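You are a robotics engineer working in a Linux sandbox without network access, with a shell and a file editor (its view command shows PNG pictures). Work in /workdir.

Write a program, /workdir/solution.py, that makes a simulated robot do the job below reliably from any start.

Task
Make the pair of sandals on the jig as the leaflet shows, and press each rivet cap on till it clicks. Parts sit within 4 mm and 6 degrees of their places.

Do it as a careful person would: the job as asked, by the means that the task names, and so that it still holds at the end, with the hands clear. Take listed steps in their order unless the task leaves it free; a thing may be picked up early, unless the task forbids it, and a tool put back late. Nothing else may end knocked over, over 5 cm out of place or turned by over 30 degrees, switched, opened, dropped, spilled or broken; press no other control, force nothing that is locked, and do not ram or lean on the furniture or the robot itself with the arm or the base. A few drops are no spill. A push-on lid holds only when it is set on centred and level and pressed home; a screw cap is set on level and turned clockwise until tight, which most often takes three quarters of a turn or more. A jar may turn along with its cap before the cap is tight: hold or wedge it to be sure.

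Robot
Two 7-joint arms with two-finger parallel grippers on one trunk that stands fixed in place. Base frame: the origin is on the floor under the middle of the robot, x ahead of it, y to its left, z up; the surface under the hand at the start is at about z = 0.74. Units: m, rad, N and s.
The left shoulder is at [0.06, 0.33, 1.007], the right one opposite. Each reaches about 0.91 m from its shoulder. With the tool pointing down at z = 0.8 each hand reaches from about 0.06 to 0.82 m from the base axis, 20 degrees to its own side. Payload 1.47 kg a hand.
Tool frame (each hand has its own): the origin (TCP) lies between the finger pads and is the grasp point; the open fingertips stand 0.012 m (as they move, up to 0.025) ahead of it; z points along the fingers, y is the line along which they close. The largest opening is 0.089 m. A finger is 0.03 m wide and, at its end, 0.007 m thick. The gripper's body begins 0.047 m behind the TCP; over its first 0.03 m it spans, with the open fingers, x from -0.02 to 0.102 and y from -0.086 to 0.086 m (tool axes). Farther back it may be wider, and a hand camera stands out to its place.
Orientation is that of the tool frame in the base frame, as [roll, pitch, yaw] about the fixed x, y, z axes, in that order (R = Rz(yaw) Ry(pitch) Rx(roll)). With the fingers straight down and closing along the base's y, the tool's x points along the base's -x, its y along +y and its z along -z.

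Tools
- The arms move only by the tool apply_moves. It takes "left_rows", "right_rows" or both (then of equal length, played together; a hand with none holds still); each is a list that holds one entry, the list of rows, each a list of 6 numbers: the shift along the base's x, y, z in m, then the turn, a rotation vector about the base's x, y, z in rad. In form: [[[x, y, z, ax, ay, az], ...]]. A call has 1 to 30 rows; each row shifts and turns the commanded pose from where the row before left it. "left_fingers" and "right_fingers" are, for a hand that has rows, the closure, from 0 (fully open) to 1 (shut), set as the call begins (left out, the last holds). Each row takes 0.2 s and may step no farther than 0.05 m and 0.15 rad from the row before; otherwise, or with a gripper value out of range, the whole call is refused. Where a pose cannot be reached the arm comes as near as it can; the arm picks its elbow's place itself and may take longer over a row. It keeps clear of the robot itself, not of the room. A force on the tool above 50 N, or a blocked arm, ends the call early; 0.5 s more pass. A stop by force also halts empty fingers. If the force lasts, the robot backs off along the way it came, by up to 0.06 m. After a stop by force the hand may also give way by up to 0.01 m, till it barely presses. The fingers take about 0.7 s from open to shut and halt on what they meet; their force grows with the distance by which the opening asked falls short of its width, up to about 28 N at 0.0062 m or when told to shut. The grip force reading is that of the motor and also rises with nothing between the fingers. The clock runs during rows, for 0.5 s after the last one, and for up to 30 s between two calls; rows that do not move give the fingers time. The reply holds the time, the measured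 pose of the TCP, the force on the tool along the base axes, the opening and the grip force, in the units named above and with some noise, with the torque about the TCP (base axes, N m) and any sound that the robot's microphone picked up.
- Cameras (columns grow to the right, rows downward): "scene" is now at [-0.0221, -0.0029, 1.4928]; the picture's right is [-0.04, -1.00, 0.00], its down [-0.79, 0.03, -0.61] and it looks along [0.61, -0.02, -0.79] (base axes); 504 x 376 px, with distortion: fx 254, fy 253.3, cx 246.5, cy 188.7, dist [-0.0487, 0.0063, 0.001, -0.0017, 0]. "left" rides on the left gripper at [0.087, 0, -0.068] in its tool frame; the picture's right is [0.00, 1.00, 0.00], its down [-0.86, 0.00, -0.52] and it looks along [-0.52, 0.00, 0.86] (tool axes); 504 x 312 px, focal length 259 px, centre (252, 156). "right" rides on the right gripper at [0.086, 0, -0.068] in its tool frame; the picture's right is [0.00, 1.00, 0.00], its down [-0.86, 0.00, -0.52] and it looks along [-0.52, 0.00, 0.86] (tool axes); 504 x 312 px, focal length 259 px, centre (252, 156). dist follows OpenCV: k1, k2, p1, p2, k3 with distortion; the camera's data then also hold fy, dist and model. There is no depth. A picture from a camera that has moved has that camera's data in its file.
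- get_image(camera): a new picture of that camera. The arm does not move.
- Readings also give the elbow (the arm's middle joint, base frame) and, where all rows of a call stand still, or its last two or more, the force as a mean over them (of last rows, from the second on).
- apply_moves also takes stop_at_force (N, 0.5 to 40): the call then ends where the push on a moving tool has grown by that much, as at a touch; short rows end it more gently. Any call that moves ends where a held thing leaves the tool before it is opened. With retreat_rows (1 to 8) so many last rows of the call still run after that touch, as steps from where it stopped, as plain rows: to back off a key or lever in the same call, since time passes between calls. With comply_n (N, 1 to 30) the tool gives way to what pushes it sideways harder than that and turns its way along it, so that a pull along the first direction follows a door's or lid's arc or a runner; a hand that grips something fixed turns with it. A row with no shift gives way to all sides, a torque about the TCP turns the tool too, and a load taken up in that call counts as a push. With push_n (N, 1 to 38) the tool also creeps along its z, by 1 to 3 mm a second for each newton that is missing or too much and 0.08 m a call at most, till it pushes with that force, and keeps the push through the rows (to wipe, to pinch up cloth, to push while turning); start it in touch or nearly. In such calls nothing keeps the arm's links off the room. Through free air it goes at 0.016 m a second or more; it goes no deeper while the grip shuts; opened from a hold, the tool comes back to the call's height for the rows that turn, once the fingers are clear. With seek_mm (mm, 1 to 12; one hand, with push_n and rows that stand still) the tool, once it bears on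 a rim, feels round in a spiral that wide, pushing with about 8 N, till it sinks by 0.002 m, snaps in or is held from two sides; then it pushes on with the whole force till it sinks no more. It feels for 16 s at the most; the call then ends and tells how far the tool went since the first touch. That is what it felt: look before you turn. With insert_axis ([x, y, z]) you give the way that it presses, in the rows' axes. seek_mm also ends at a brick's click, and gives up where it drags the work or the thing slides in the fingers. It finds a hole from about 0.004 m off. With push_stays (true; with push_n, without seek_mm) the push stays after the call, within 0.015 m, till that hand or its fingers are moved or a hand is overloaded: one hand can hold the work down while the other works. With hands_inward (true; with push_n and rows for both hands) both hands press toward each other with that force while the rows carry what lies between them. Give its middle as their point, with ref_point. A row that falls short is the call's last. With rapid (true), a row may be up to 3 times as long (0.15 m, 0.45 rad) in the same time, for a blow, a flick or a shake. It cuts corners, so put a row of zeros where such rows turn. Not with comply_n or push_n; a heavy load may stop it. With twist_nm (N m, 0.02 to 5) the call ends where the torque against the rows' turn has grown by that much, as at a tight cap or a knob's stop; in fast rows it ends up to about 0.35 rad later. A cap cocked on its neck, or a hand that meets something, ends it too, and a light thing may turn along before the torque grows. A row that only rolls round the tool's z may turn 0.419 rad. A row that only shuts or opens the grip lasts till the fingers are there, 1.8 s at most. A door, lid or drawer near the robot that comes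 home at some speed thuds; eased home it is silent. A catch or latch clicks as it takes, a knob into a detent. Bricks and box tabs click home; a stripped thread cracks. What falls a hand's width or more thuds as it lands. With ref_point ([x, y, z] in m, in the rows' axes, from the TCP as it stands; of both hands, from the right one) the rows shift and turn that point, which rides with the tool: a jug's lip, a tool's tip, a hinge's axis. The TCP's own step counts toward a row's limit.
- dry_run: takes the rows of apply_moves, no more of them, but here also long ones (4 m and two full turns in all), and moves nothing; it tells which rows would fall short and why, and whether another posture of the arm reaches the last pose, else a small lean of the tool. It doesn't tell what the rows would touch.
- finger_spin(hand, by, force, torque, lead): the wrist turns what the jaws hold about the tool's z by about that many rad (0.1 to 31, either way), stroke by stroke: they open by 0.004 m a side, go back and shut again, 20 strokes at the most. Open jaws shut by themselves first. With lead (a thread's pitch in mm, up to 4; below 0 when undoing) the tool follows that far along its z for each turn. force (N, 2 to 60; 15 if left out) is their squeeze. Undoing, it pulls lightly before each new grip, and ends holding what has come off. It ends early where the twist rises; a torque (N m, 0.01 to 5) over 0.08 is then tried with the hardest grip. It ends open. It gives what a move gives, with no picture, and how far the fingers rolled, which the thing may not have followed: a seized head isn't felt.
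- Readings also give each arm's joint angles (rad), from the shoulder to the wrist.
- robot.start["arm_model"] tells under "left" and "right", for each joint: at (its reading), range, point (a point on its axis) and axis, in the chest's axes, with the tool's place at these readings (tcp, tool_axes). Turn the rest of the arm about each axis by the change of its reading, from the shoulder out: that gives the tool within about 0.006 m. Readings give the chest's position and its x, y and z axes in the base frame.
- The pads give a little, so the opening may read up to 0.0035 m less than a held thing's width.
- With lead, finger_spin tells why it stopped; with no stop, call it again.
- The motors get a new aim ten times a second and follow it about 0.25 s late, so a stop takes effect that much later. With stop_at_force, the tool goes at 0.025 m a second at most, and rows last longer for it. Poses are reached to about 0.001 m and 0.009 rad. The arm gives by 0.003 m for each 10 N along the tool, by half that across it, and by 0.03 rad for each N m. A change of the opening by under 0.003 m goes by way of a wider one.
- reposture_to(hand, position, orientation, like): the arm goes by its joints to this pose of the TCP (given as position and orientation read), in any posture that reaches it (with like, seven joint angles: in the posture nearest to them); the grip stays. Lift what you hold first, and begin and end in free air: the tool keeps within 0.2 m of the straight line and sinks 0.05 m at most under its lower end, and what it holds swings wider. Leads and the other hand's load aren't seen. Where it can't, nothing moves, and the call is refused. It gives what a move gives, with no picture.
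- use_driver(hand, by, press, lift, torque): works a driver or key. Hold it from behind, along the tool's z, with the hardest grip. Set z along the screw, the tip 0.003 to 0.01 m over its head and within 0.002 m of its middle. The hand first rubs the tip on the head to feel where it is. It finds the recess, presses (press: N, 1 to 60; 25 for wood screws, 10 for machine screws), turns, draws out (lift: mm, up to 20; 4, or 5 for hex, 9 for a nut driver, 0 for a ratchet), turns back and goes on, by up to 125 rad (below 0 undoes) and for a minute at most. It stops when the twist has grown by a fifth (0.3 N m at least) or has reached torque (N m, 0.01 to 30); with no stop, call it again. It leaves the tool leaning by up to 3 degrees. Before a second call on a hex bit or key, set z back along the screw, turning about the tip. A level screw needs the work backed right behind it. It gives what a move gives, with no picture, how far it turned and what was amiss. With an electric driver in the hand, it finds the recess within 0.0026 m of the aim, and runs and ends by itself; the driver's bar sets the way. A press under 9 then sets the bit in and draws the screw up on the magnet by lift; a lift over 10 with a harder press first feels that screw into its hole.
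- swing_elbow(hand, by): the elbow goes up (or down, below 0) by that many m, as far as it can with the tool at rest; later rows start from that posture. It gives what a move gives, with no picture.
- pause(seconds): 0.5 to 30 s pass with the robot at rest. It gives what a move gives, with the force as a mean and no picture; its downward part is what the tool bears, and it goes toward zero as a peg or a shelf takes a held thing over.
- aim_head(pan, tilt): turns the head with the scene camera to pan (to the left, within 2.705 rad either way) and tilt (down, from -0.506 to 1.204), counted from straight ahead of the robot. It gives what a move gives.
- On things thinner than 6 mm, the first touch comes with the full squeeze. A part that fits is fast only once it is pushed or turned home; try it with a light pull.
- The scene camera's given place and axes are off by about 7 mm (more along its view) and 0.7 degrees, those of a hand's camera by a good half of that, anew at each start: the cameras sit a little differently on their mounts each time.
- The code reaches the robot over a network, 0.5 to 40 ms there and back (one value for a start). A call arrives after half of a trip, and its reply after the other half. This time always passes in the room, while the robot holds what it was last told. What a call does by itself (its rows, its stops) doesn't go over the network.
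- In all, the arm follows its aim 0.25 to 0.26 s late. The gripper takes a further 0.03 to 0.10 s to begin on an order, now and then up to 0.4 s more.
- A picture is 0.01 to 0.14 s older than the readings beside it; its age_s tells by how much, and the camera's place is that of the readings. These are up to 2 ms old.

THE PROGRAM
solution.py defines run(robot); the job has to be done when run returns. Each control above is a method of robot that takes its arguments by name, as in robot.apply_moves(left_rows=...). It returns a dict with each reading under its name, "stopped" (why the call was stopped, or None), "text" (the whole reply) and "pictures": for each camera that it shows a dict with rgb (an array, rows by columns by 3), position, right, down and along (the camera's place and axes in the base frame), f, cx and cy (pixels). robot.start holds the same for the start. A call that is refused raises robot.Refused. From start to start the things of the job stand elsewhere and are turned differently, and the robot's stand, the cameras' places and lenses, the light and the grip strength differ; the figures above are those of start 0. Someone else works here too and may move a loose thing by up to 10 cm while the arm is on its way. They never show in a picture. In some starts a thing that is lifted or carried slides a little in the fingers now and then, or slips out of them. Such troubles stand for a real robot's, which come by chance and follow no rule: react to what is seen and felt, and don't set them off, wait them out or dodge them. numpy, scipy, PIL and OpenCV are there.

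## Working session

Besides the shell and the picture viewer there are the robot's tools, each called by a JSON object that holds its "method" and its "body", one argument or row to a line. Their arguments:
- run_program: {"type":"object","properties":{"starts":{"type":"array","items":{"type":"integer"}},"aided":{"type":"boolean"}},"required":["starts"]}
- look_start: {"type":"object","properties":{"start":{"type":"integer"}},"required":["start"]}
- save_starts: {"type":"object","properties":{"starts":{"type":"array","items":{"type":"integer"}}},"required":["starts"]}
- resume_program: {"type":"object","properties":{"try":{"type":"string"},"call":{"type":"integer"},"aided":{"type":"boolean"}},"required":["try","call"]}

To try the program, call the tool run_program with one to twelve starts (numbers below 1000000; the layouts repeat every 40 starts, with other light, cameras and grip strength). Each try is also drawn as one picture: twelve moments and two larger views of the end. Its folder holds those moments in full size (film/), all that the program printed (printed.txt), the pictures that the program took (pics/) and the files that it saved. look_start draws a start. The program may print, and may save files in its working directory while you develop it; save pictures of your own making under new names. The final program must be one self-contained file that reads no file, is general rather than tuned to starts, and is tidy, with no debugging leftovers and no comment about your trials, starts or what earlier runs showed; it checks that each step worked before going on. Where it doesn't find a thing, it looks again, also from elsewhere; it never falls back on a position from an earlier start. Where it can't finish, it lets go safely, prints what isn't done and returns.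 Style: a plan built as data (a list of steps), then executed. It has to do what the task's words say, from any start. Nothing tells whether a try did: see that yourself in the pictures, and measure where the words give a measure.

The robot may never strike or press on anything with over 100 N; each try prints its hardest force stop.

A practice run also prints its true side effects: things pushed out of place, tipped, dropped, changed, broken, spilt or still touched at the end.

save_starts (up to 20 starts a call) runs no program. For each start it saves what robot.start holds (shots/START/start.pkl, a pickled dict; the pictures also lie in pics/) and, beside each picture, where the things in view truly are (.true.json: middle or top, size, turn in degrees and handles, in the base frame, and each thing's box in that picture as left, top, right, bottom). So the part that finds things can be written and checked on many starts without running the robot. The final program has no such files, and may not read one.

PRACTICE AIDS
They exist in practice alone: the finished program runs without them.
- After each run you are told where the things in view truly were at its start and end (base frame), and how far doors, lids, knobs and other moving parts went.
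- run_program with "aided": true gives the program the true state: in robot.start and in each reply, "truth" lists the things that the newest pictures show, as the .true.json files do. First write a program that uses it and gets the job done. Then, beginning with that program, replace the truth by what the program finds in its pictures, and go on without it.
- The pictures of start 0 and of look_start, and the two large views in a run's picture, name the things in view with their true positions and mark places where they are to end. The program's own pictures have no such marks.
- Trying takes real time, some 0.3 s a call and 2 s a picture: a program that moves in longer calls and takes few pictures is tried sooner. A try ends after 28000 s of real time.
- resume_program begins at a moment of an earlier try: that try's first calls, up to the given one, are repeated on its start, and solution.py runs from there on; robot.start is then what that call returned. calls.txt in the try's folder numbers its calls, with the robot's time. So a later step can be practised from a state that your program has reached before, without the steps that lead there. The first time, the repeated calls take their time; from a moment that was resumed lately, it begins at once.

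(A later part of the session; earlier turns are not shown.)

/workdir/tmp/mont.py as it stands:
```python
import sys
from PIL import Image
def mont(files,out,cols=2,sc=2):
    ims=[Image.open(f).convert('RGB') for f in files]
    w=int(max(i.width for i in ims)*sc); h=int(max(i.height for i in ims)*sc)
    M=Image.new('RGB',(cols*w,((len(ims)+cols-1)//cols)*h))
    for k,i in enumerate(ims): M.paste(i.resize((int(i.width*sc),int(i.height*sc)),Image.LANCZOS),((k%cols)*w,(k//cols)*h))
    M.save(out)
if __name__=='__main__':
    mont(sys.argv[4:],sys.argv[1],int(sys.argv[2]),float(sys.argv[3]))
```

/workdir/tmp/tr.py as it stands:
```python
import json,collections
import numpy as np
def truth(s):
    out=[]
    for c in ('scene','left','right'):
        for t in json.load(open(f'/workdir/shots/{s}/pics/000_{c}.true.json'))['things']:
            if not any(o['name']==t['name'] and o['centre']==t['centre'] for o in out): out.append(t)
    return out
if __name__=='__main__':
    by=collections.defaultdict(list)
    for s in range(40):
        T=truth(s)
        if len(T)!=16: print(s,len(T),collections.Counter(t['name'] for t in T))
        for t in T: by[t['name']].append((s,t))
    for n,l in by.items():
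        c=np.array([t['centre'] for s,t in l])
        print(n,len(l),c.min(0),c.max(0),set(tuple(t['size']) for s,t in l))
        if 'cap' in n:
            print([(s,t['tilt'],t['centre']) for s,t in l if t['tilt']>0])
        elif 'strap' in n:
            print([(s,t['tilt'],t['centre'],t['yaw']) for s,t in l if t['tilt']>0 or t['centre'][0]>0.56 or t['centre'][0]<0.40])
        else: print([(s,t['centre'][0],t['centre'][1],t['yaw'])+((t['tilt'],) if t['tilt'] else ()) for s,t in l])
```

```bash
cd /workdir; cat > tmp/base1.py <<'E'
import numpy as np, pickle, time
from scipy.spatial.transform import Rotation as Rot
from PIL import Image
def Rz(a): return Rot.from_euler('z',a).as_matrix()
def Ry(a): return Rot.from_euler('y',a).as_matrix()
def Rx(a): return Rot.from_euler('x',a).as_matrix()
DOWN=np.diag([-1.,1,-1])
def ori(yaw,tilt=0,roll=0): return Rz(yaw)@Ry(tilt)@Rx(roll)@DOWN
class B:
    def __init__(s,robot):
        s.r=robot; s.last=robot.start; s.n=0
        s.cmd={h:s.pose(h) for h in('left','right')}
        s.ang={h:np.zeros(3) for h in s.cmd}
    def pose(s,h):
        return np.array(s.last[h+'_position']), Rot.from_euler('xyz',s.last[h+'_orientation']).as_matrix()
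    def go(s,h,p=None,ang=None,step=0.04,fingers=None,hold=0,quiet=False,**kw):
        p0,R0=s.cmd[h]
        if p is None: p=p0
        p=np.array(p,float)
        a0=s.ang[h]; a1=a0 if ang is None else np.array(list(ang)+[0]*(3-len(ang)),float)
        n=max(1,int(np.ceil(max(np.linalg.norm(p-p0)/step,np.abs(a1-a0).sum()/0.14))))
        rows=[]; Rp=R0
        for i in range(1,n+1):
            R=ori(*(a0+(a1-a0)*i/n))
            rows.append(list(map(float,np.r_[(p-p0)/n,Rot.from_matrix(R@Rp.T).as_rotvec()]))); Rp=R
        rows+=[[0.]*6]*hold
        s.cmd[h]=(p,R); s.ang[h]=a1
        while rows:
            a={h+'_rows':[rows[:30]]}; rows=rows[30:]
            if fingers is not None: a[h+'_fingers']=fingers
            s.last=s.r.apply_moves(**a,**kw)
            if s.last['stopped']: break
        p1,R1=s.pose(h)
        e=Rot.from_matrix(R1@R.T).as_rotvec()
        if not quiet or s.last['stopped'] or np.abs(p1-p).max()>0.003 or np.abs(e).max()>0.01:
            print('go',h,np.round(p,4),np.round(a1,2),'err',np.round((p1-p)*1e3,1),np.round(e*1e3),s.last['stopped'],'w',s.last[h+'_width'],'F',s.last[h+'_wrist_force'],'t',s.last['time'],{k:v for k,v in s.last.items() if k not in s.r.start and 'allow' not in k and k!='truth'})
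        if s.last['stopped'] or np.abs(p1-p).max()>0.005 and kw: s.cmd[h]=(p1,R1)
        return s.last
    def look(s,h,tgt,dist,yaw,tilt,name,safe=0.87):
        R=ori(yaw,tilt)
        p=np.array(tgt)-R@np.array([-0.517,0,0.856])*dist-R@np.array([0.086,0,-0.068])
        p0=s.cmd[h][0]
        if p0[2]<safe: s.go(h,[p0[0],p0[1],safe],quiet=True)
        s.go(h,[p[0],p[1],max(safe,p[2])],[yaw,tilt],quiet=True,hold=2*int(p[2]>=safe))
        if p[2]<safe: s.go(h,p,quiet=True,hold=2)
        return s.snap(h,name)
    def snap(s,cam,name):
        r=s.r.get_image(camera=cam)
        pic=dict(r['pictures'][cam])
        pickle.dump((pic,{k:v for k,v in s.last.items() if k!='pictures'},r.get('truth')),open(f'{name}.pkl','wb'))
        Image.fromarray(pic['rgb']).save(f'{name}.png')
        return r
E
cat tmp/base1.py > solution.py; cat >> solution.py <<'E'
def run(robot):
    b=B(robot); D=np.radians
    J=[0.64,0.005,0.769]
    b.go('left',[0.35,0.40,1.0],[0,0])
    for h,sg in (('right',-1),('left',1)):
        for i,(d,yaw,tilt) in enumerate([(0.27,0,0.54),(0.2,0,0.54),(0.22,0,0),(0.22,0,-0.3),(0.22,90,0.54),(0.22,90,0),(0.24,180,0.54),(0.24,180,0.1),(0.22,-45,0.2)]):
            b.look(h,J,d,D(yaw)*sg,tilt,f'jig_{h}{i}')
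        if h=='right':
            S=[0.65,-0.2,0.76]
            for i,(t,d,yaw,tilt) in enumerate([([0.65,-0.2,0.76],0.22,-90,0.54),([0.62,-0.2,0.76],0.17,0,0.54),([0.68,-0.2,0.76],0.17,0,0.54),([0.65,-0.2,0.76],0.17,0,-0.4),([0.65,-0.2,0.76],0.17,-90,-0.2)]):
                b.look(h,t,d,D(yaw),tilt,f'sole{i}')
            for i,(t,d,yaw,tilt) in enumerate([([0.65,-0.332,0.76],0.19,-90,0.54),([0.62,-0.332,0.76],0.16,0,0.54),([0.68,-0.332,0.76],0.16,0,0.54),([0.65,-0.332,0.76],0.17,0,-0.4),([0.65,-0.332,0.76],0.17,-90,-0.2)]):
                b.look(h,t,d,D(yaw),tilt,f'bed{i}')
            for i,(d,yaw,tilt) in enumerate([(0.15,0,0.54),(0.13,0,0),(0.13,0,-0.3),(0.13,-90,0)]):
                b.look(h,[0.457,-0.189,0.754],d,D(yaw),tilt,f'cap{i}')
            b.go(h,[0.4,-0.2,0.95]);b.go(h,[0.35,-0.4,1.0],[0,0])
    h='left'
    for i,(d,yaw,tilt) in enumerate([(0.19,5,0.54),(0.17,5,0),(0.17,5,-0.5),(0.17,95,0),(0.17,50,-0.2)]):
        b.look(h,[0.474,0.165,0.765],d,D(yaw),tilt,f'brown{i}')
    for i,(d,yaw,tilt) in enumerate([(0.17,119,0.54),(0.16,119,0),(0.16,119,-0.3),(0.16,29,0),(0.16,-61,-0.5),(0.16,70,-0.2)]):
        b.look(h,[0.464,0.377,0.76],d,D(yaw),tilt,f'red{i}')
    for i,(d,yaw,tilt) in enumerate([(0.15,0,0.54),(0.13,0,0),(0.13,0,-0.3),(0.13,90,0),(0.13,180,0)]):
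        b.look(h,[0.41,0.059,0.746],d,D(yaw),tilt,f'side{i}')
E
```

```text
(no output)
```

{"method": "run_program", "body": {
  "starts": [0],
  "aided": true
}}

```text
start 0: the program crashed; ended at 58 s after 42 calls; force stops 0; side effects: none; picture: runs/006_start0/film.png
truly, at the start (base frame, m): left-foot sandal sole middle [0.623, 0.248, 0.764], turned -91.0 degrees; left-foot cork footbed middle [0.709, 0.391, 0.754], turned 83.0 degrees; red toe strap middle [0.464, 0.377, 0.763], turned 29.0 degrees; brown instep strap middle [0.474, 0.165, 0.772], turned -85.0 degrees; right-foot sandal sole middle [0.65, -0.2, 0.764], turned -90.0 degrees; right-foot cork footbed middle [0.65, -0.332, 0.754], turned -90.0 degrees; red toe strap middle [0.439, -0.378, 0.76], turned -132.0 degrees; brown instep strap middle [0.469, -0.268, 0.772], turned -173.0 degrees; rivet cap middle [0.415, -0.016, 0.745], turned 85.0 degrees; rivet cap middle [0.408, 0.161, 0.745], turned 162.0 degrees; rivet cap middle [0.525, 0.166, 0.754], turned -128.0 degrees; rivet cap middle [0.444, 0.006, 0.754], turned -84.0 degrees; rivet cap middle [0.431, -0.08, 0.745], turned -12.0 degrees; rivet cap middle [0.525, -0.346, 0.754], turned -124.0 degrees; rivet cap middle [0.41, 0.059, 0.746], turned -83.0 degrees; rivet cap middle [0.457, -0.189, 0.754], turned -112.0 degrees
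truly, at the end (base frame, m): left-foot sandal sole middle [0.623, 0.248, 0.764], turned -91.0 degrees; left-foot cork footbed middle [0.709, 0.391, 0.754], turned 83.0 degrees; red toe strap middle [0.464, 0.377, 0.763], turned 29.0 degrees; brown instep strap middle [0.474, 0.165, 0.772], turned -85.0 degrees; right-foot sandal sole middle [0.65, -0.2, 0.764], turned -90.0 degrees; right-foot cork footbed middle [0.65, -0.332, 0.754], turned -90.0 degrees; red toe strap middle [0.439, -0.378, 0.76], turned -132.0 degrees; brown instep strap middle [0.469, -0.268, 0.772], turned -173.0 degrees; rivet cap middle [0.415, -0.016, 0.745], turned 85.0 degrees; rivet cap middle [0.408, 0.161, 0.745], turned 162.0 degrees; rivet cap middle [0.525, 0.166, 0.754], turned -128.0 degrees; rivet cap middle [0.444, 0.006, 0.754], turned -84.0 degrees; rivet cap middle [0.431, -0.08, 0.745], turned -12.0 degrees; rivet cap middle [0.525, -0.346, 0.754], turned -124.0 degrees; rivet cap middle [0.41, 0.059, 0.746], turned -83.0 degrees; blue sock middle [0.856, -0.419, 0.743]
{'left_mean force': [0.02, -0.05, 0.13], 'right_mean force': [0.11, 0.01, -0.05]}
go right [ 0.7182 -0.2     0.87  ] [0.   0.54 0.  ] err [-85.9 -50.7  41.8] [   7. -187.    2.] None w 0.0891 F [-0.1, -0.5, -0.1] t 46.2 {}
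go right [ 0.6181 -0.2     0.87  ] [ 0.  -0.4  0. ] err [-86.3 -51.   42.6] [  -2. -186.    7.] None w 0.0891 F [-0.1, -0.5, -0.6] t 48.2 {}
go right [ 0.6181 -0.2     0.8307] [ 0.  -0.4  0. ] err [-85.4 -50.1  42.4] [  -1. -186.    8.] None w 0.0891 F [0.9, 0.3, 0.6] t 49.5 {'left_mean force': [-0.08, 0.0, -0.14], 'right_mean force': [-0.31, 0.72, -0.24]}
go right [ 0.6181 -0.2     0.87  ] [ 0.  -0.4  0. ] err [-85.8 -51.1  41.9] [  -1. -185.    8.] None w 0.0891 F [0.2, 0.2, 0.0] t 50.6 {}
go right [ 0.65   -0.1827  0.87  ] [-1.57 -0.2   0.  ] err [-84.6 -51.4  41.6] [-191.    1.    7.] None w 0.0891 F [-0.1, -0.4, -0.5] t 53.8 {}
go right [ 0.65   -0.1827  0.8356] [-1.57 -0.2   0.  ] err [-85.5 -52.5  41.7] [-191.    1.    8.] None w 0.0891 F [-0.2, 1.3, -0.7] t 54.9 {'left_mean force': [-0.17, -0.06, 0.06], 'right_mean force': [-0.27, 0.24, -0.69]}
go right [ 0.65   -0.1827  0.87  ] [-1.57 -0.2   0.  ] err [-85.7 -50.8  42.6] [-189.   -0.   10.] None w 0.0891 F [-0.2, 0.1, -0.2] t 55.9 {}
go right [ 0.65   -0.3702  0.87  ] [-1.57  0.54  0.  ] err [-84.9 -24.9  41.7] [-282.   -8.   21.] stopped in row 6 (right hand): the arm was blocked; the commanded pose is now the measured one w 0.0891 F [-1.7, 1.0, -0.9] t 57.7 {'the right wrist leant on something, up to 103 N': '', 'stops so far': 1, 'stopped in row 6 (right hand)': 'the arm was blocked; the commanded pose is now the measured one'}
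Traceback (most recent call last):
  File "solution.py", line 65, in run
    b.look(h,t,d,D(yaw),tilt,f'bed{i}')
    ~~~~~~^^^^^^^^^^^^^^^^^^^^^^^^^^^^^
  File "solution.py", line 45, in look
    if p[2]<safe: s.go(h,p,quiet=True,hold=2)
                  ~~~~^^^^^^^^^^^^^^^^^^^^^^^
  File "solution.py", line 31, in go
    s.last=s.r.apply_moves(**a,**kw)
           ~~~~~~~~~~~~~~~^^^^^^^^^^
Refused: row 1 steps farther than a row can; nothing moved
```

```bash
cd /workdir; cut -c1-420 runs/006_start0/printed.txt | head -14; cat runs/006_start0/calls.txt | tail -8 | cut -c1-200;  python3 -c "
import pickle
for n in ['jig_right0','jig_right7','sole0','sole2','sole4']:
    print(pickle.load(open(f'runs/006_start0/{n}.pkl','rb'))[1]['right_joint angles'])"
```

```text
go left [0.35 0.4  1.  ] [0. 0. 0.] err [ 0.2  0.1 -0.6] [-1.  0. -1.] None w 0.0888 F [0.2, -0.3, -1.1] t 2.8 {}
go right [0.6779 0.005  0.9365] [-0.    0.54  0.  ] err [-84.7 -52.5  40. ] [   2. -187.    5.] None w 0.0891 F [-0.5, 0.0, -0.1] t 5.0 {'right hand out of reach, approached as far as the arm can': 'row 6 (row 6: the arm is stretched; short by 0.031 m and 0.052 rad)'}
go right [0.6781 0.005  0.87  ] [-0.    0.54  0.  ] err [-84.9 -53.5  40.9] [   4. -186.    3.] None w 0.0891 F [0.3, -0.4, 0.5] t 6.2 {}
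go right [0.6781 0.005  0.8665] [-0.    0.54  0.  ] err [-85.  -52.4  39.9] [   2. -188.    5.] None w 0.0891 F [0.4, 0.5, 0.1] t 7.3 {'left_mean force': [-0.01, -0.36, -0.16], 'right_mean force': [0.05, -0.03, -0.52]}
go right [0.6781 0.005  0.87  ] [-0.    0.54  0.  ] err [-85.1 -52.6  39.6] [   2. -188.    5.] None w 0.0891 F [-0.3, -0.3, 0.4] t 8.2 {}
go right [0.6123 0.005  0.8893] [-0.  0.  0.] err [-85.6 -52.3  40.2] [  -1. -185.    8.] None w 0.0891 F [0.3, -0.5, 0.3] t 9.9 {'left_mean force': [-0.21, -0.15, 0.21], 'right_mean force': [0.06, 0.18, 0.22]}
go right [0.5779 0.005  0.8757] [-0.  -0.3  0. ] err [-83.9 -52.9  40.1] [  -0. -183.    1.] None w 0.0891 F [0.4, 0.2, -0.1] t 11.6 {'left_mean force': [0.11, 0.21, -0.27], 'right_mean force': [-0.35, 0.19, 0.0]}
go right [ 0.64   -0.0331  0.8865] [-1.57  0.54  0.  ] err [-84.8 -52.6  39.9] [-187.   -1.    1.] None w 0.0891 F [0.6, 0.0, -0.5] t 16.3 {'left_mean force': [-0.09, 0.07, -0.14], 'right_mean force': [0.34, 0.11, -0.06]}
go right [0.64   0.0327 0.8893] [-1.57  0.    0.  ] err [-85.6 -52.6  39.7] [-183.   -2.    0.] None w 0.0891 F [0.5, 0.2, -0.9] t 18.2 {'left_mean force': [0.14, -0.35, -0.35], 'right_mean force': [-0.56, 0.19, 0.19]}
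go right [0.602  0.005  0.9065] [-3.14  0.54  0.  ] err [-85.5 -52.1  41.2] [ -4. 182.   5.] None w 0.0891 F [0.0, -0.1, -0.8] t 22.6 {'left_mean force': [-0.05, -0.09, 0.01], 'right_mean force': [-0.02, -0.2, 0.09]}
go right [0.6642 0.005  0.9096] [-3.14  0.1   0.  ] err [-86.  -51.1  41. ] [  0. 189.   4.] None w 0.0891 F [-0.1, -0.2, -0.2] t 24.5 {'left_mean force': [0.22, 0.27, -0.17], 'right_mean force': [0.19, 0.41, 0.39]}
go right [0.6377 0.0027 0.8924] [0.79 0.2  0.  ] err [-86.  -52.3  40.8] [ 132. -134.    0.] None w 0.0891 F [0.5, -0.5, 0.6] t 32.1 {'left_mean force': [0.17, -0.03, -0.05], 'right_mean force': [0.13, -0.06, 0.01]}
go right [ 0.65   -0.2381  0.8775] [-1.57  0.54  0.  ] err [-85.9 -51.7  41.3] [-184.   -4.    4.] None w 0.0891 F [-0.2, 0.2, 0.1] t 37.3 {'left_mean force': [0.17, -0.09, -0.05], 'right_mean force': [-0.01, -0.01, 0.04]}
go right [ 0.6582 -0.2     0.87  ] [0.   0.54 0.  ] err [-85.6 -51.2  41.7] [   8. -185.    4.] None w 0.0891 F [-0.6, 0.0, 0.0] t 40.4 {}
34 49.5 s apply_moves
35 49.5 s get_image
36 50.6 s apply_moves
37 53.8 s apply_moves
38 54.9 s apply_moves
39 55.0 s get_image
40 55.9 s apply_moves
41 57.7 s apply_moves
[0.538, 1.089, -0.668, 0.363, 0.717, 2.091, -2.791]
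[1.248, 0.867, -1.248, 1.356, 0.819, 1.56, 0.045]
[-0.744, 0.236, 0.731, 1.995, 0.237, 0.99, -1.733]
[-0.307, 0.913, 0.752, 1.138, -0.457, 1.623, -2.768]
[-1.831, -0.667, 1.99, 1.897, 0.253, 1.045, -1.494]
```

View /workdir/runs/006_start0/film.png

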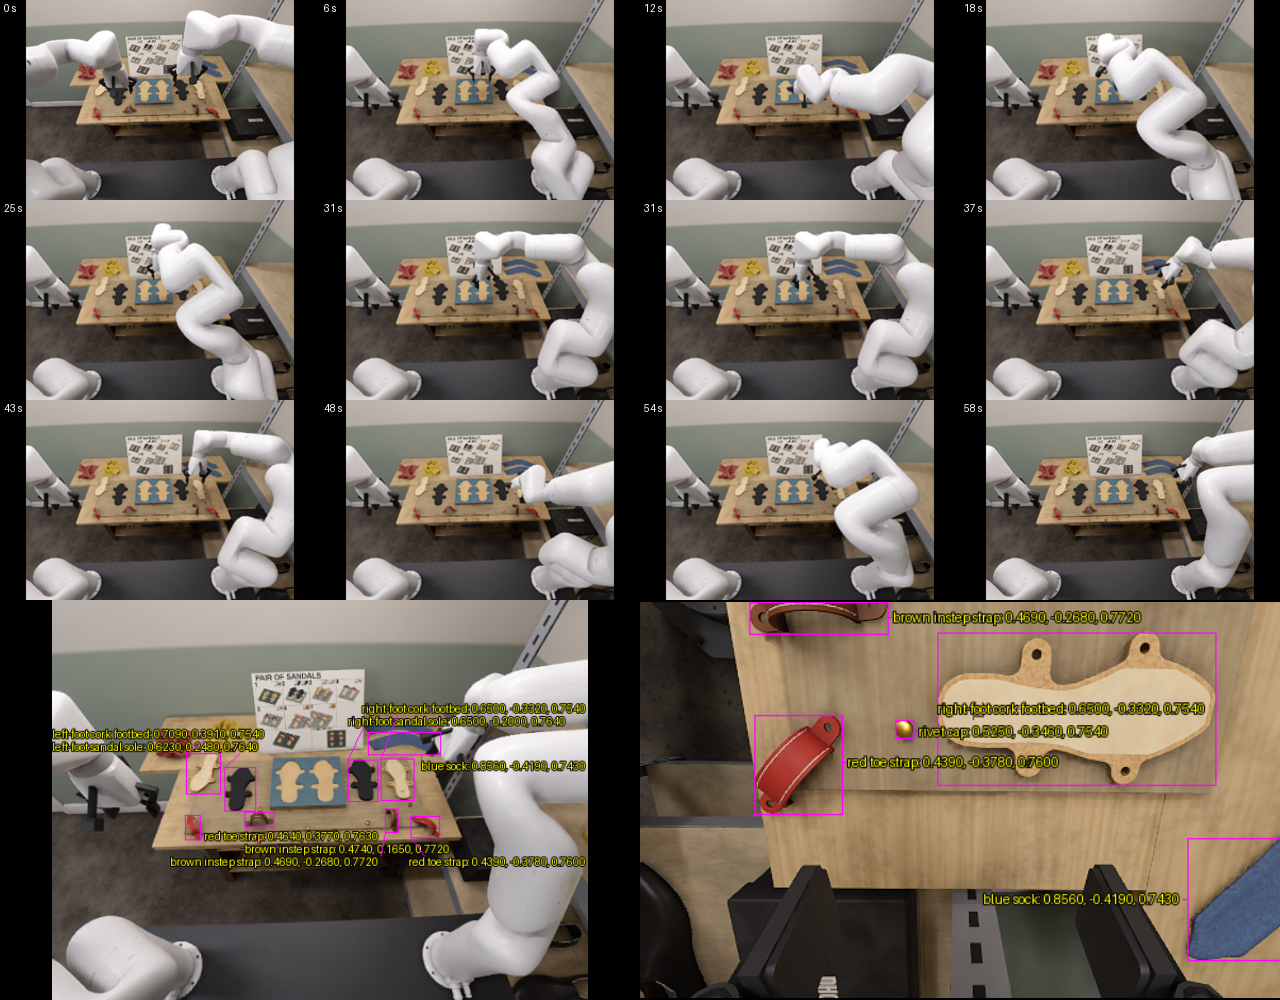

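```bash
cd /workdir; cat tmp/base1.py > solution.py; cat >> solution.py <<'E'
def run(robot):
    b=B(robot)
    b.go('right',[0.35,-0.12,1.0],[0,0])
    for i,(p,t) in enumerate([(-0.9,0.8),(-1.1,0.1),(0.9,0.6)]):
        b.last=robot.aim_head(pan=p,tilt=t); b.snap('scene',f'room{i}')
    b.go('right',[0.35,-0.25,1.0],[-1.3,-0.6]); b.go('right',hold=2); b.snap('right','room3')
E
```

```text
(no output)
```

{"method": "run_program", "body": {
  "starts": [16,0]
}}

```text
start 16: the program ran to its end; ended at 12 s after 10 calls; force stops 0; side effects: none; picture: runs/007_start16/film.png
truly, at the start (base frame, m): left-foot sandal sole middle [0.45, 0.26, 0.764], turned -90.0 degrees; left-foot cork footbed middle [0.45, 0.392, 0.754], turned -90.0 degrees; red toe strap middle [0.469, 0.504, 0.754], turned 166.0 degrees; brown instep strap middle [0.246, 0.288, 0.769], turned -162.0 degrees; right-foot sandal sole middle [0.45, -0.15, 0.764], turned -90.0 degrees; right-foot cork footbed middle [0.408, -0.331, 0.754], turned 31.0 degrees; red toe strap middle [0.225, -0.145, 0.76], turned 114.0 degrees; brown instep strap middle [0.264, -0.303, 0.772], turned -69.0 degrees; rivet cap middle [0.32, 0.221, 0.754], turned -114.0 degrees; rivet cap middle [0.321, -0.101, 0.754], turned -70.0 degrees; sandal jig middle [0.44, 0.055, 0.759], turned -90.0 degrees; sandal making board middle [0.405, 0.055, 0.744], turned -90.0 degrees; yellow duster middle [0.733, 0.409, 0.756]; sandal leaflet middle [0.719, 0.082, 0.873], turned -89.0 degrees
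truly, at the end (base frame, m): left-foot sandal sole middle [0.45, 0.26, 0.764], turned -90.0 degrees; left-foot cork footbed middle [0.45, 0.392, 0.754], turned -90.0 degrees; red toe strap middle [0.469, 0.504, 0.754], turned 166.0 degrees; brown instep strap middle [0.246, 0.288, 0.769], turned -162.0 degrees; right-foot sandal sole middle [0.45, -0.15, 0.764], turned -90.0 degrees; right-foot cork footbed middle [0.408, -0.331, 0.754], turned 31.0 degrees; brown instep strap middle [0.264, -0.303, 0.772], turned -69.0 degrees; rivet cap middle [0.232, 0.124, 0.747], turned 61.0 degrees; rivet cap middle [0.211, 0.18, 0.745], turned 110.0 degrees; rivet cap middle [0.211, 0.212, 0.745], turned 103.0 degrees; sandal jig middle [0.44, 0.055, 0.759], turned -90.0 degrees; sandal making board middle [0.405, 0.055, 0.744], turned -90.0 degrees; yellow duster middle [0.733, 0.409, 0.756]; blue sock middle [0.656, -0.369, 0.743]; sandal leaflet middle [0.719, 0.082, 0.873], turned -89.0 degrees
go right [ 0.35 -0.12  1.  ] [0. 0. 0.] err [0.7 0.9 1. ] [1. 0. 1.] None w 0.0889 F [-0.2, -0.3, 0.1] t 1.2 {}
go right [ 0.35 -0.25  1.  ] [-1.3 -0.6  0. ] err [ 0.8 -0.5  0.6] [ 2. -3. -4.] None w 0.0889 F [0.4, 0.0, 0.8] t 10.7 {}
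go right [ 0.35 -0.25  1.  ] [-1.3 -0.6  0. ] err [ 0.7 -0.5  0.3] [-1. -3. -2.] None w 0.0889 F [0.8, -0.4, -0.2] t 11.8 {'left_mean force': [-0.05, -0.09, 0.14], 'right_mean force': [-0.16, 0.16, 0.08]}

start 0: the program ran to its end; ended at 12 s after 10 calls; force stops 0; side effects: none; picture: runs/007_start0/film.png
truly, at the start (base frame, m): left-foot sandal sole middle [0.623, 0.248, 0.764], turned -91.0 degrees; left-foot cork footbed middle [0.709, 0.391, 0.754], turned 83.0 degrees; red toe strap middle [0.464, 0.377, 0.763], turned 29.0 degrees; brown instep strap middle [0.474, 0.165, 0.772], turned -85.0 degrees; right-foot sandal sole middle [0.65, -0.2, 0.764], turned -90.0 degrees; right-foot cork footbed middle [0.65, -0.332, 0.754], turned -90.0 degrees; red toe strap middle [0.439, -0.378, 0.76], turned -132.0 degrees; brown instep strap middle [0.469, -0.268, 0.772], turned -173.0 degrees; rivet cap middle [0.415, -0.016, 0.745], turned 85.0 degrees; rivet cap middle [0.408, 0.161, 0.745], turned 162.0 degrees; rivet cap middle [0.525, 0.166, 0.754], turned -128.0 degrees; rivet cap middle [0.444, 0.006, 0.754], turned -84.0 degrees; rivet cap middle [0.431, -0.08, 0.745], turned -12.0 degrees; rivet cap middle [0.525, -0.346, 0.754], turned -124.0 degrees; rivet cap middle [0.41, 0.059, 0.746], turned -83.0 degrees; rivet cap middle [0.457, -0.189, 0.754], turned -112.0 degrees
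truly, at the end (base frame, m): left-foot sandal sole middle [0.623, 0.248, 0.764], turned -91.0 degrees; left-foot cork footbed middle [0.709, 0.391, 0.754], turned 83.0 degrees; red toe strap middle [0.464, 0.377, 0.763], turned 29.0 degrees; brown instep strap middle [0.474, 0.165, 0.772], turned -85.0 degrees; right-foot sandal sole middle [0.65, -0.2, 0.764], turned -90.0 degrees; right-foot cork footbed middle [0.65, -0.332, 0.754], turned -90.0 degrees; red toe strap middle [0.439, -0.378, 0.76], turned -132.0 degrees; brown instep strap middle [0.469, -0.268, 0.772], turned -173.0 degrees; rivet cap middle [0.415, -0.016, 0.745], turned 85.0 degrees; rivet cap middle [0.408, 0.161, 0.745], turned 162.0 degrees; rivet cap middle [0.525, 0.166, 0.754], turned -128.0 degrees; rivet cap middle [0.444, 0.006, 0.754], turned -84.0 degrees; rivet cap middle [0.431, -0.08, 0.745], turned -12.0 degrees; rivet cap middle [0.525, -0.346, 0.754], turned -124.0 degrees; rivet cap middle [0.41, 0.059, 0.746], turned -83.0 degrees; sandal making board middle [0.605, 0.005, 0.744], turned -90.0 degrees
go right [ 0.35 -0.12  1.  ] [0. 0. 0.] err [ 1.  -0.8  0.6] [ 1. -3. -2.] None w 0.0891 F [-0.1, -0.4, 0.3] t 1.2 {}
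go right [ 0.35 -0.25  1.  ] [-1.3 -0.6  0. ] err [ 0.5 -0.5 -0.3] [-2.  1.  1.] None w 0.0891 F [0.7, -0.3, 0.2] t 10.7 {}
go right [ 0.35 -0.25  1.  ] [-1.3 -0.6  0. ] err [ 0.5 -0.3 -0.2] [-3.  2.  1.] None w 0.0891 F [-0.3, 0.5, -0.3] t 11.8 {'left_mean force': [0.02, -0.03, -0.37], 'right_mean force': [0.15, -0.11, 0.04]}
```

```bash
cd /workdir; ls runs; python3 tmp/mont.py tmp/a.png 3 1.3 runs/*_start16/room[012].png runs/008_start0/room[012].png
```

```text
002_start1
004_start0
005_start0
006_start0
007_start0
007_start16Traceback (most recent call last):
  File "/workdir/tmp/mont.py", line 10, in <module>
    mont(sys.argv[4:],sys.argv[1],int(sys.argv[2]),float(sys.argv[3]))
    ~~~~^^^^^^^^^^^^^^^^^^^^^^^^^^^^^^^^^^^^^^^^^^^^^^^^^^^^^^^^^^^^^^
  File "/workdir/tmp/mont.py", line 4, in mont
    ims=[Image.open(f).convert('RGB') for f in files]
         ~~~~~~~~~~^^^
    fp = builtins.open(filename, "rb")
FileNotFoundError: [Errno 2] No such file or directory: 'runs/008_start0/room[012].png'
```

View /workdir/tmp/a.png

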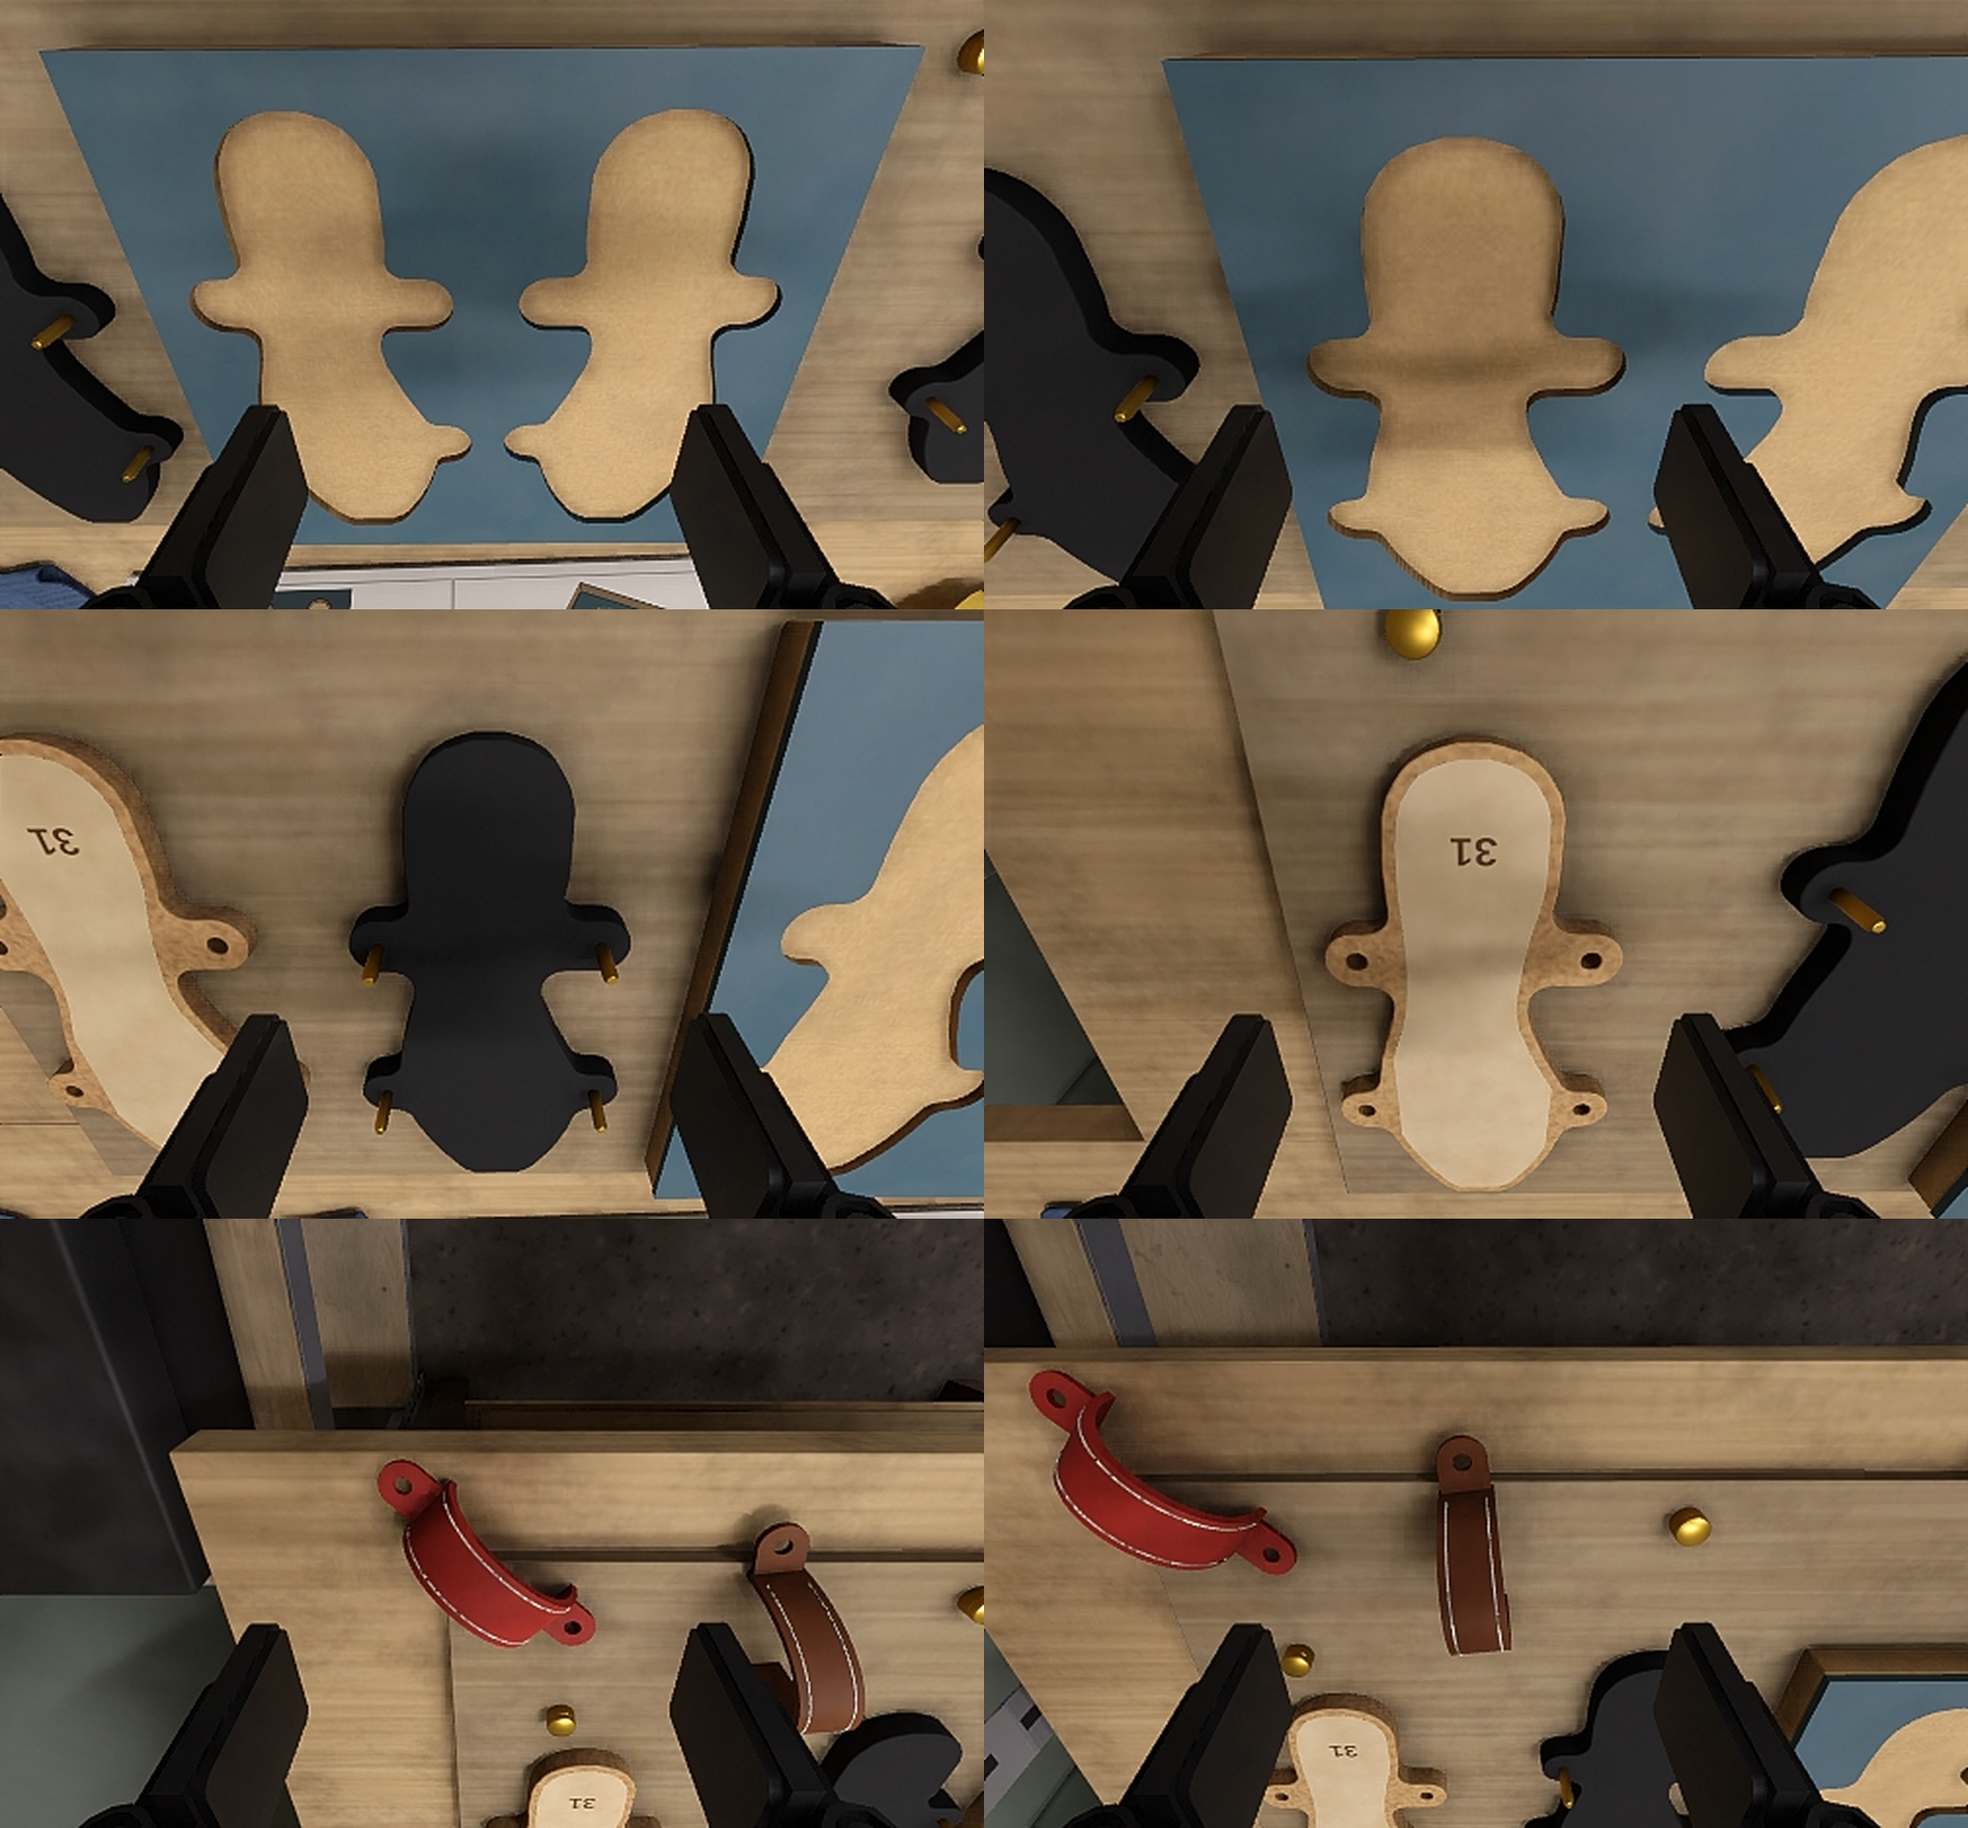

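```bash
cd /workdir; python3 tmp/mont.py tmp/a.png 3 1 runs/007_start16/room[012].png runs/007_start0/room[012].png
```

```text
(no output)
```

View /workdir/tmp/a.png

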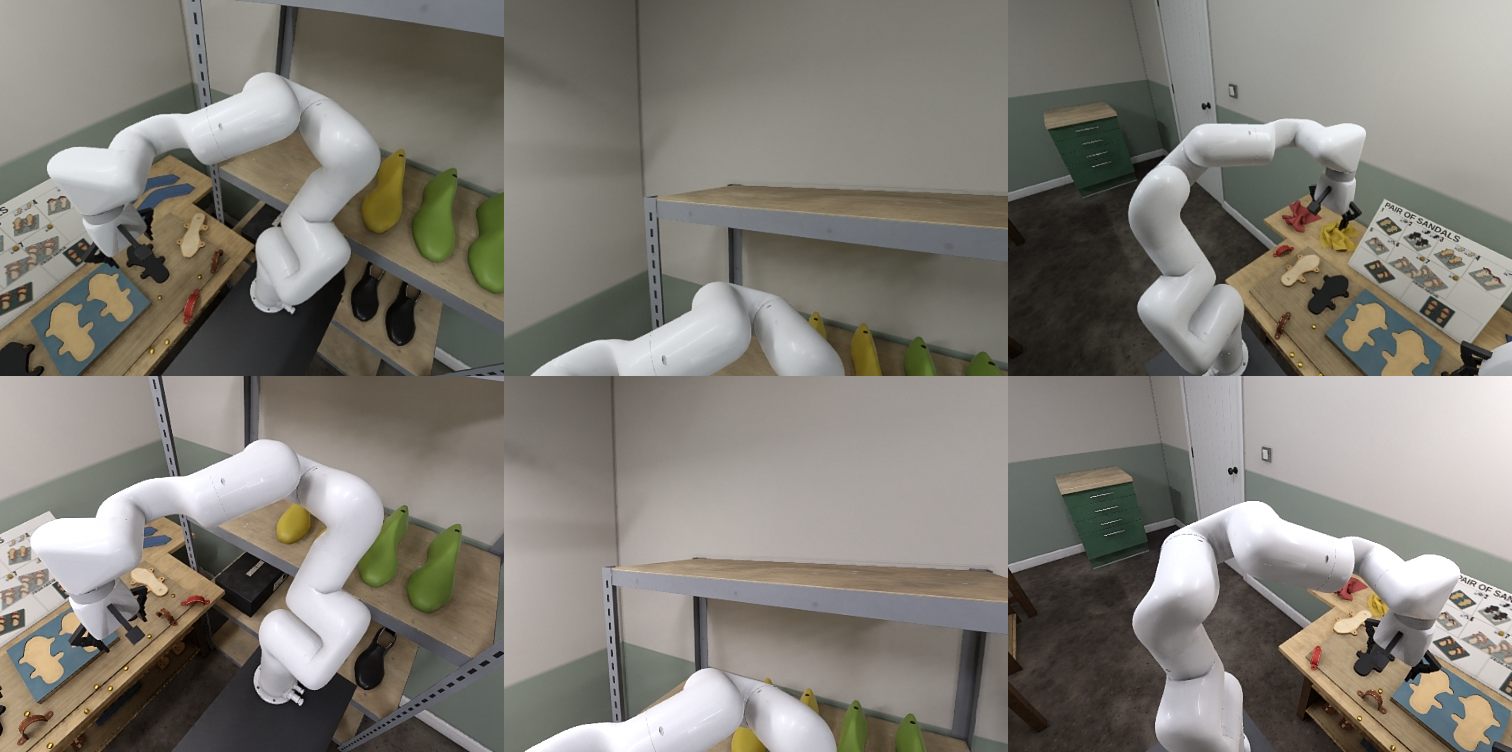

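```bash
cd /workdir; cat > tmp/tri.py <<'E'
import pickle,numpy as np,cv2
def ray(pic,u,v):
    K=np.array([[pic['f'],0,pic['cx']],[0,pic.get('fy',pic['f']),pic['cy']],[0,0,1]])
    x,y=cv2.undistortPoints(np.array([[[u,v]]],float),K,np.array(pic.get('dist',np.zeros(5)),float))[0,0]
    d=pic['right']*x+pic['down']*y+pic['along']; return np.array(pic['position']),d/np.linalg.norm(d)
def tri(rays):
    A=sum(np.eye(3)-np.outer(d,d) for o,d in rays); b=sum((np.eye(3)-np.outer(d,d))@o for o,d in rays)
    p=np.linalg.solve(A,b); return p,[np.linalg.norm(np.cross(p-o,d)) for o,d in rays]
if __name__=='__main__':
    L=lambda f:pickle.load(open(f,'rb'))[0]
    J16=np.array([0.44,0.055,0]);J0=np.array([0.64,0.005,0])
    def R(f,u,v,J): o,d=ray(L(f),u,v); return o-J,d
    p,e=tri([R('runs/007_start16/room1.pkl',147,198,J16),R('runs/007_start0/room1.pkl',104,192,J0)]);print(p,e)
    for f,u,v,J in [('runs/007_start16/room0.pkl',212,165,J16),('runs/007_start16/room0.pkl',500,305,J16),('runs/007_start0/room0.pkl',186,524-376,J0),('runs/007_start0/room0.pkl',440,650-376,J0),('runs/007_start16/room1.pkl',500,228,J16),('runs/007_start16/room1.pkl',500,260,J16)]:
        o,d=R(f,u,v,J); print(o+d*(p[1]-o[1])/d[1])
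E
python3 tmp/tri.py; python3 - <<'E'
import sys; sys.path.insert(0,'/workdir/tmp')
from tr import truth
for s in range(40):
    for t in truth(s):
        if t['name']=='sandal jig': J=t['centre']
    for t in truth(s):
        if 'leaflet' in t['name']: print(s,[round(t['centre'][i]-J[i],3) for i in (0,1)],t['centre'][2],t.get('size'),t['yaw'],t.get('foot_top_z'))
E
```

```text
[-0.00164816 -0.54819897  1.48734666] [np.float64(0.0009143864683946535), np.float64(0.0009143864683947697)]
[ 0.01074779 -0.54819897  0.96276839]
[-0.80829727 -0.54819897  1.02570422]
[-0.01480907 -0.54819897  0.91445222]
[-0.88093433 -0.54819897  0.9604521 ]
[-0.66959311 -0.54819897  1.48918278]
[-0.67384749 -0.54819897  1.44544111]
3 [0.294, -0.01] 0.873 [0.42, 0.193, 0.265] -88.0 [0.74, 1.005]
14 [0.288, 0.006] 0.873 [0.42, 0.193, 0.265] -96.0 [0.74, 1.005]
16 [0.279, 0.027] 0.873 [0.42, 0.193, 0.265] -89.0 [0.74, 1.005]
20 [0.336, 0.031] 0.873 [0.42, 0.193, 0.265] -90.0 [0.74, 1.005]
25 [0.308, 0.01] 0.873 [0.42, 0.193, 0.265] -87.0 [0.74, 1.005]
28 [0.269, -0.015] 0.873 [0.42, 0.193, 0.265] -97.0 [0.74, 1.005]
30 [0.252, 0.024] 0.873 [0.42, 0.193, 0.265] -90.0 [0.74, 1.005]
33 [0.302, -0.024] 0.873 [0.42, 0.193, 0.265] -92.0 [0.74, 1.005]
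35 [0.303, 0.009] 0.873 [0.42, 0.193, 0.265] -91.0 [0.74, 1.005]
```

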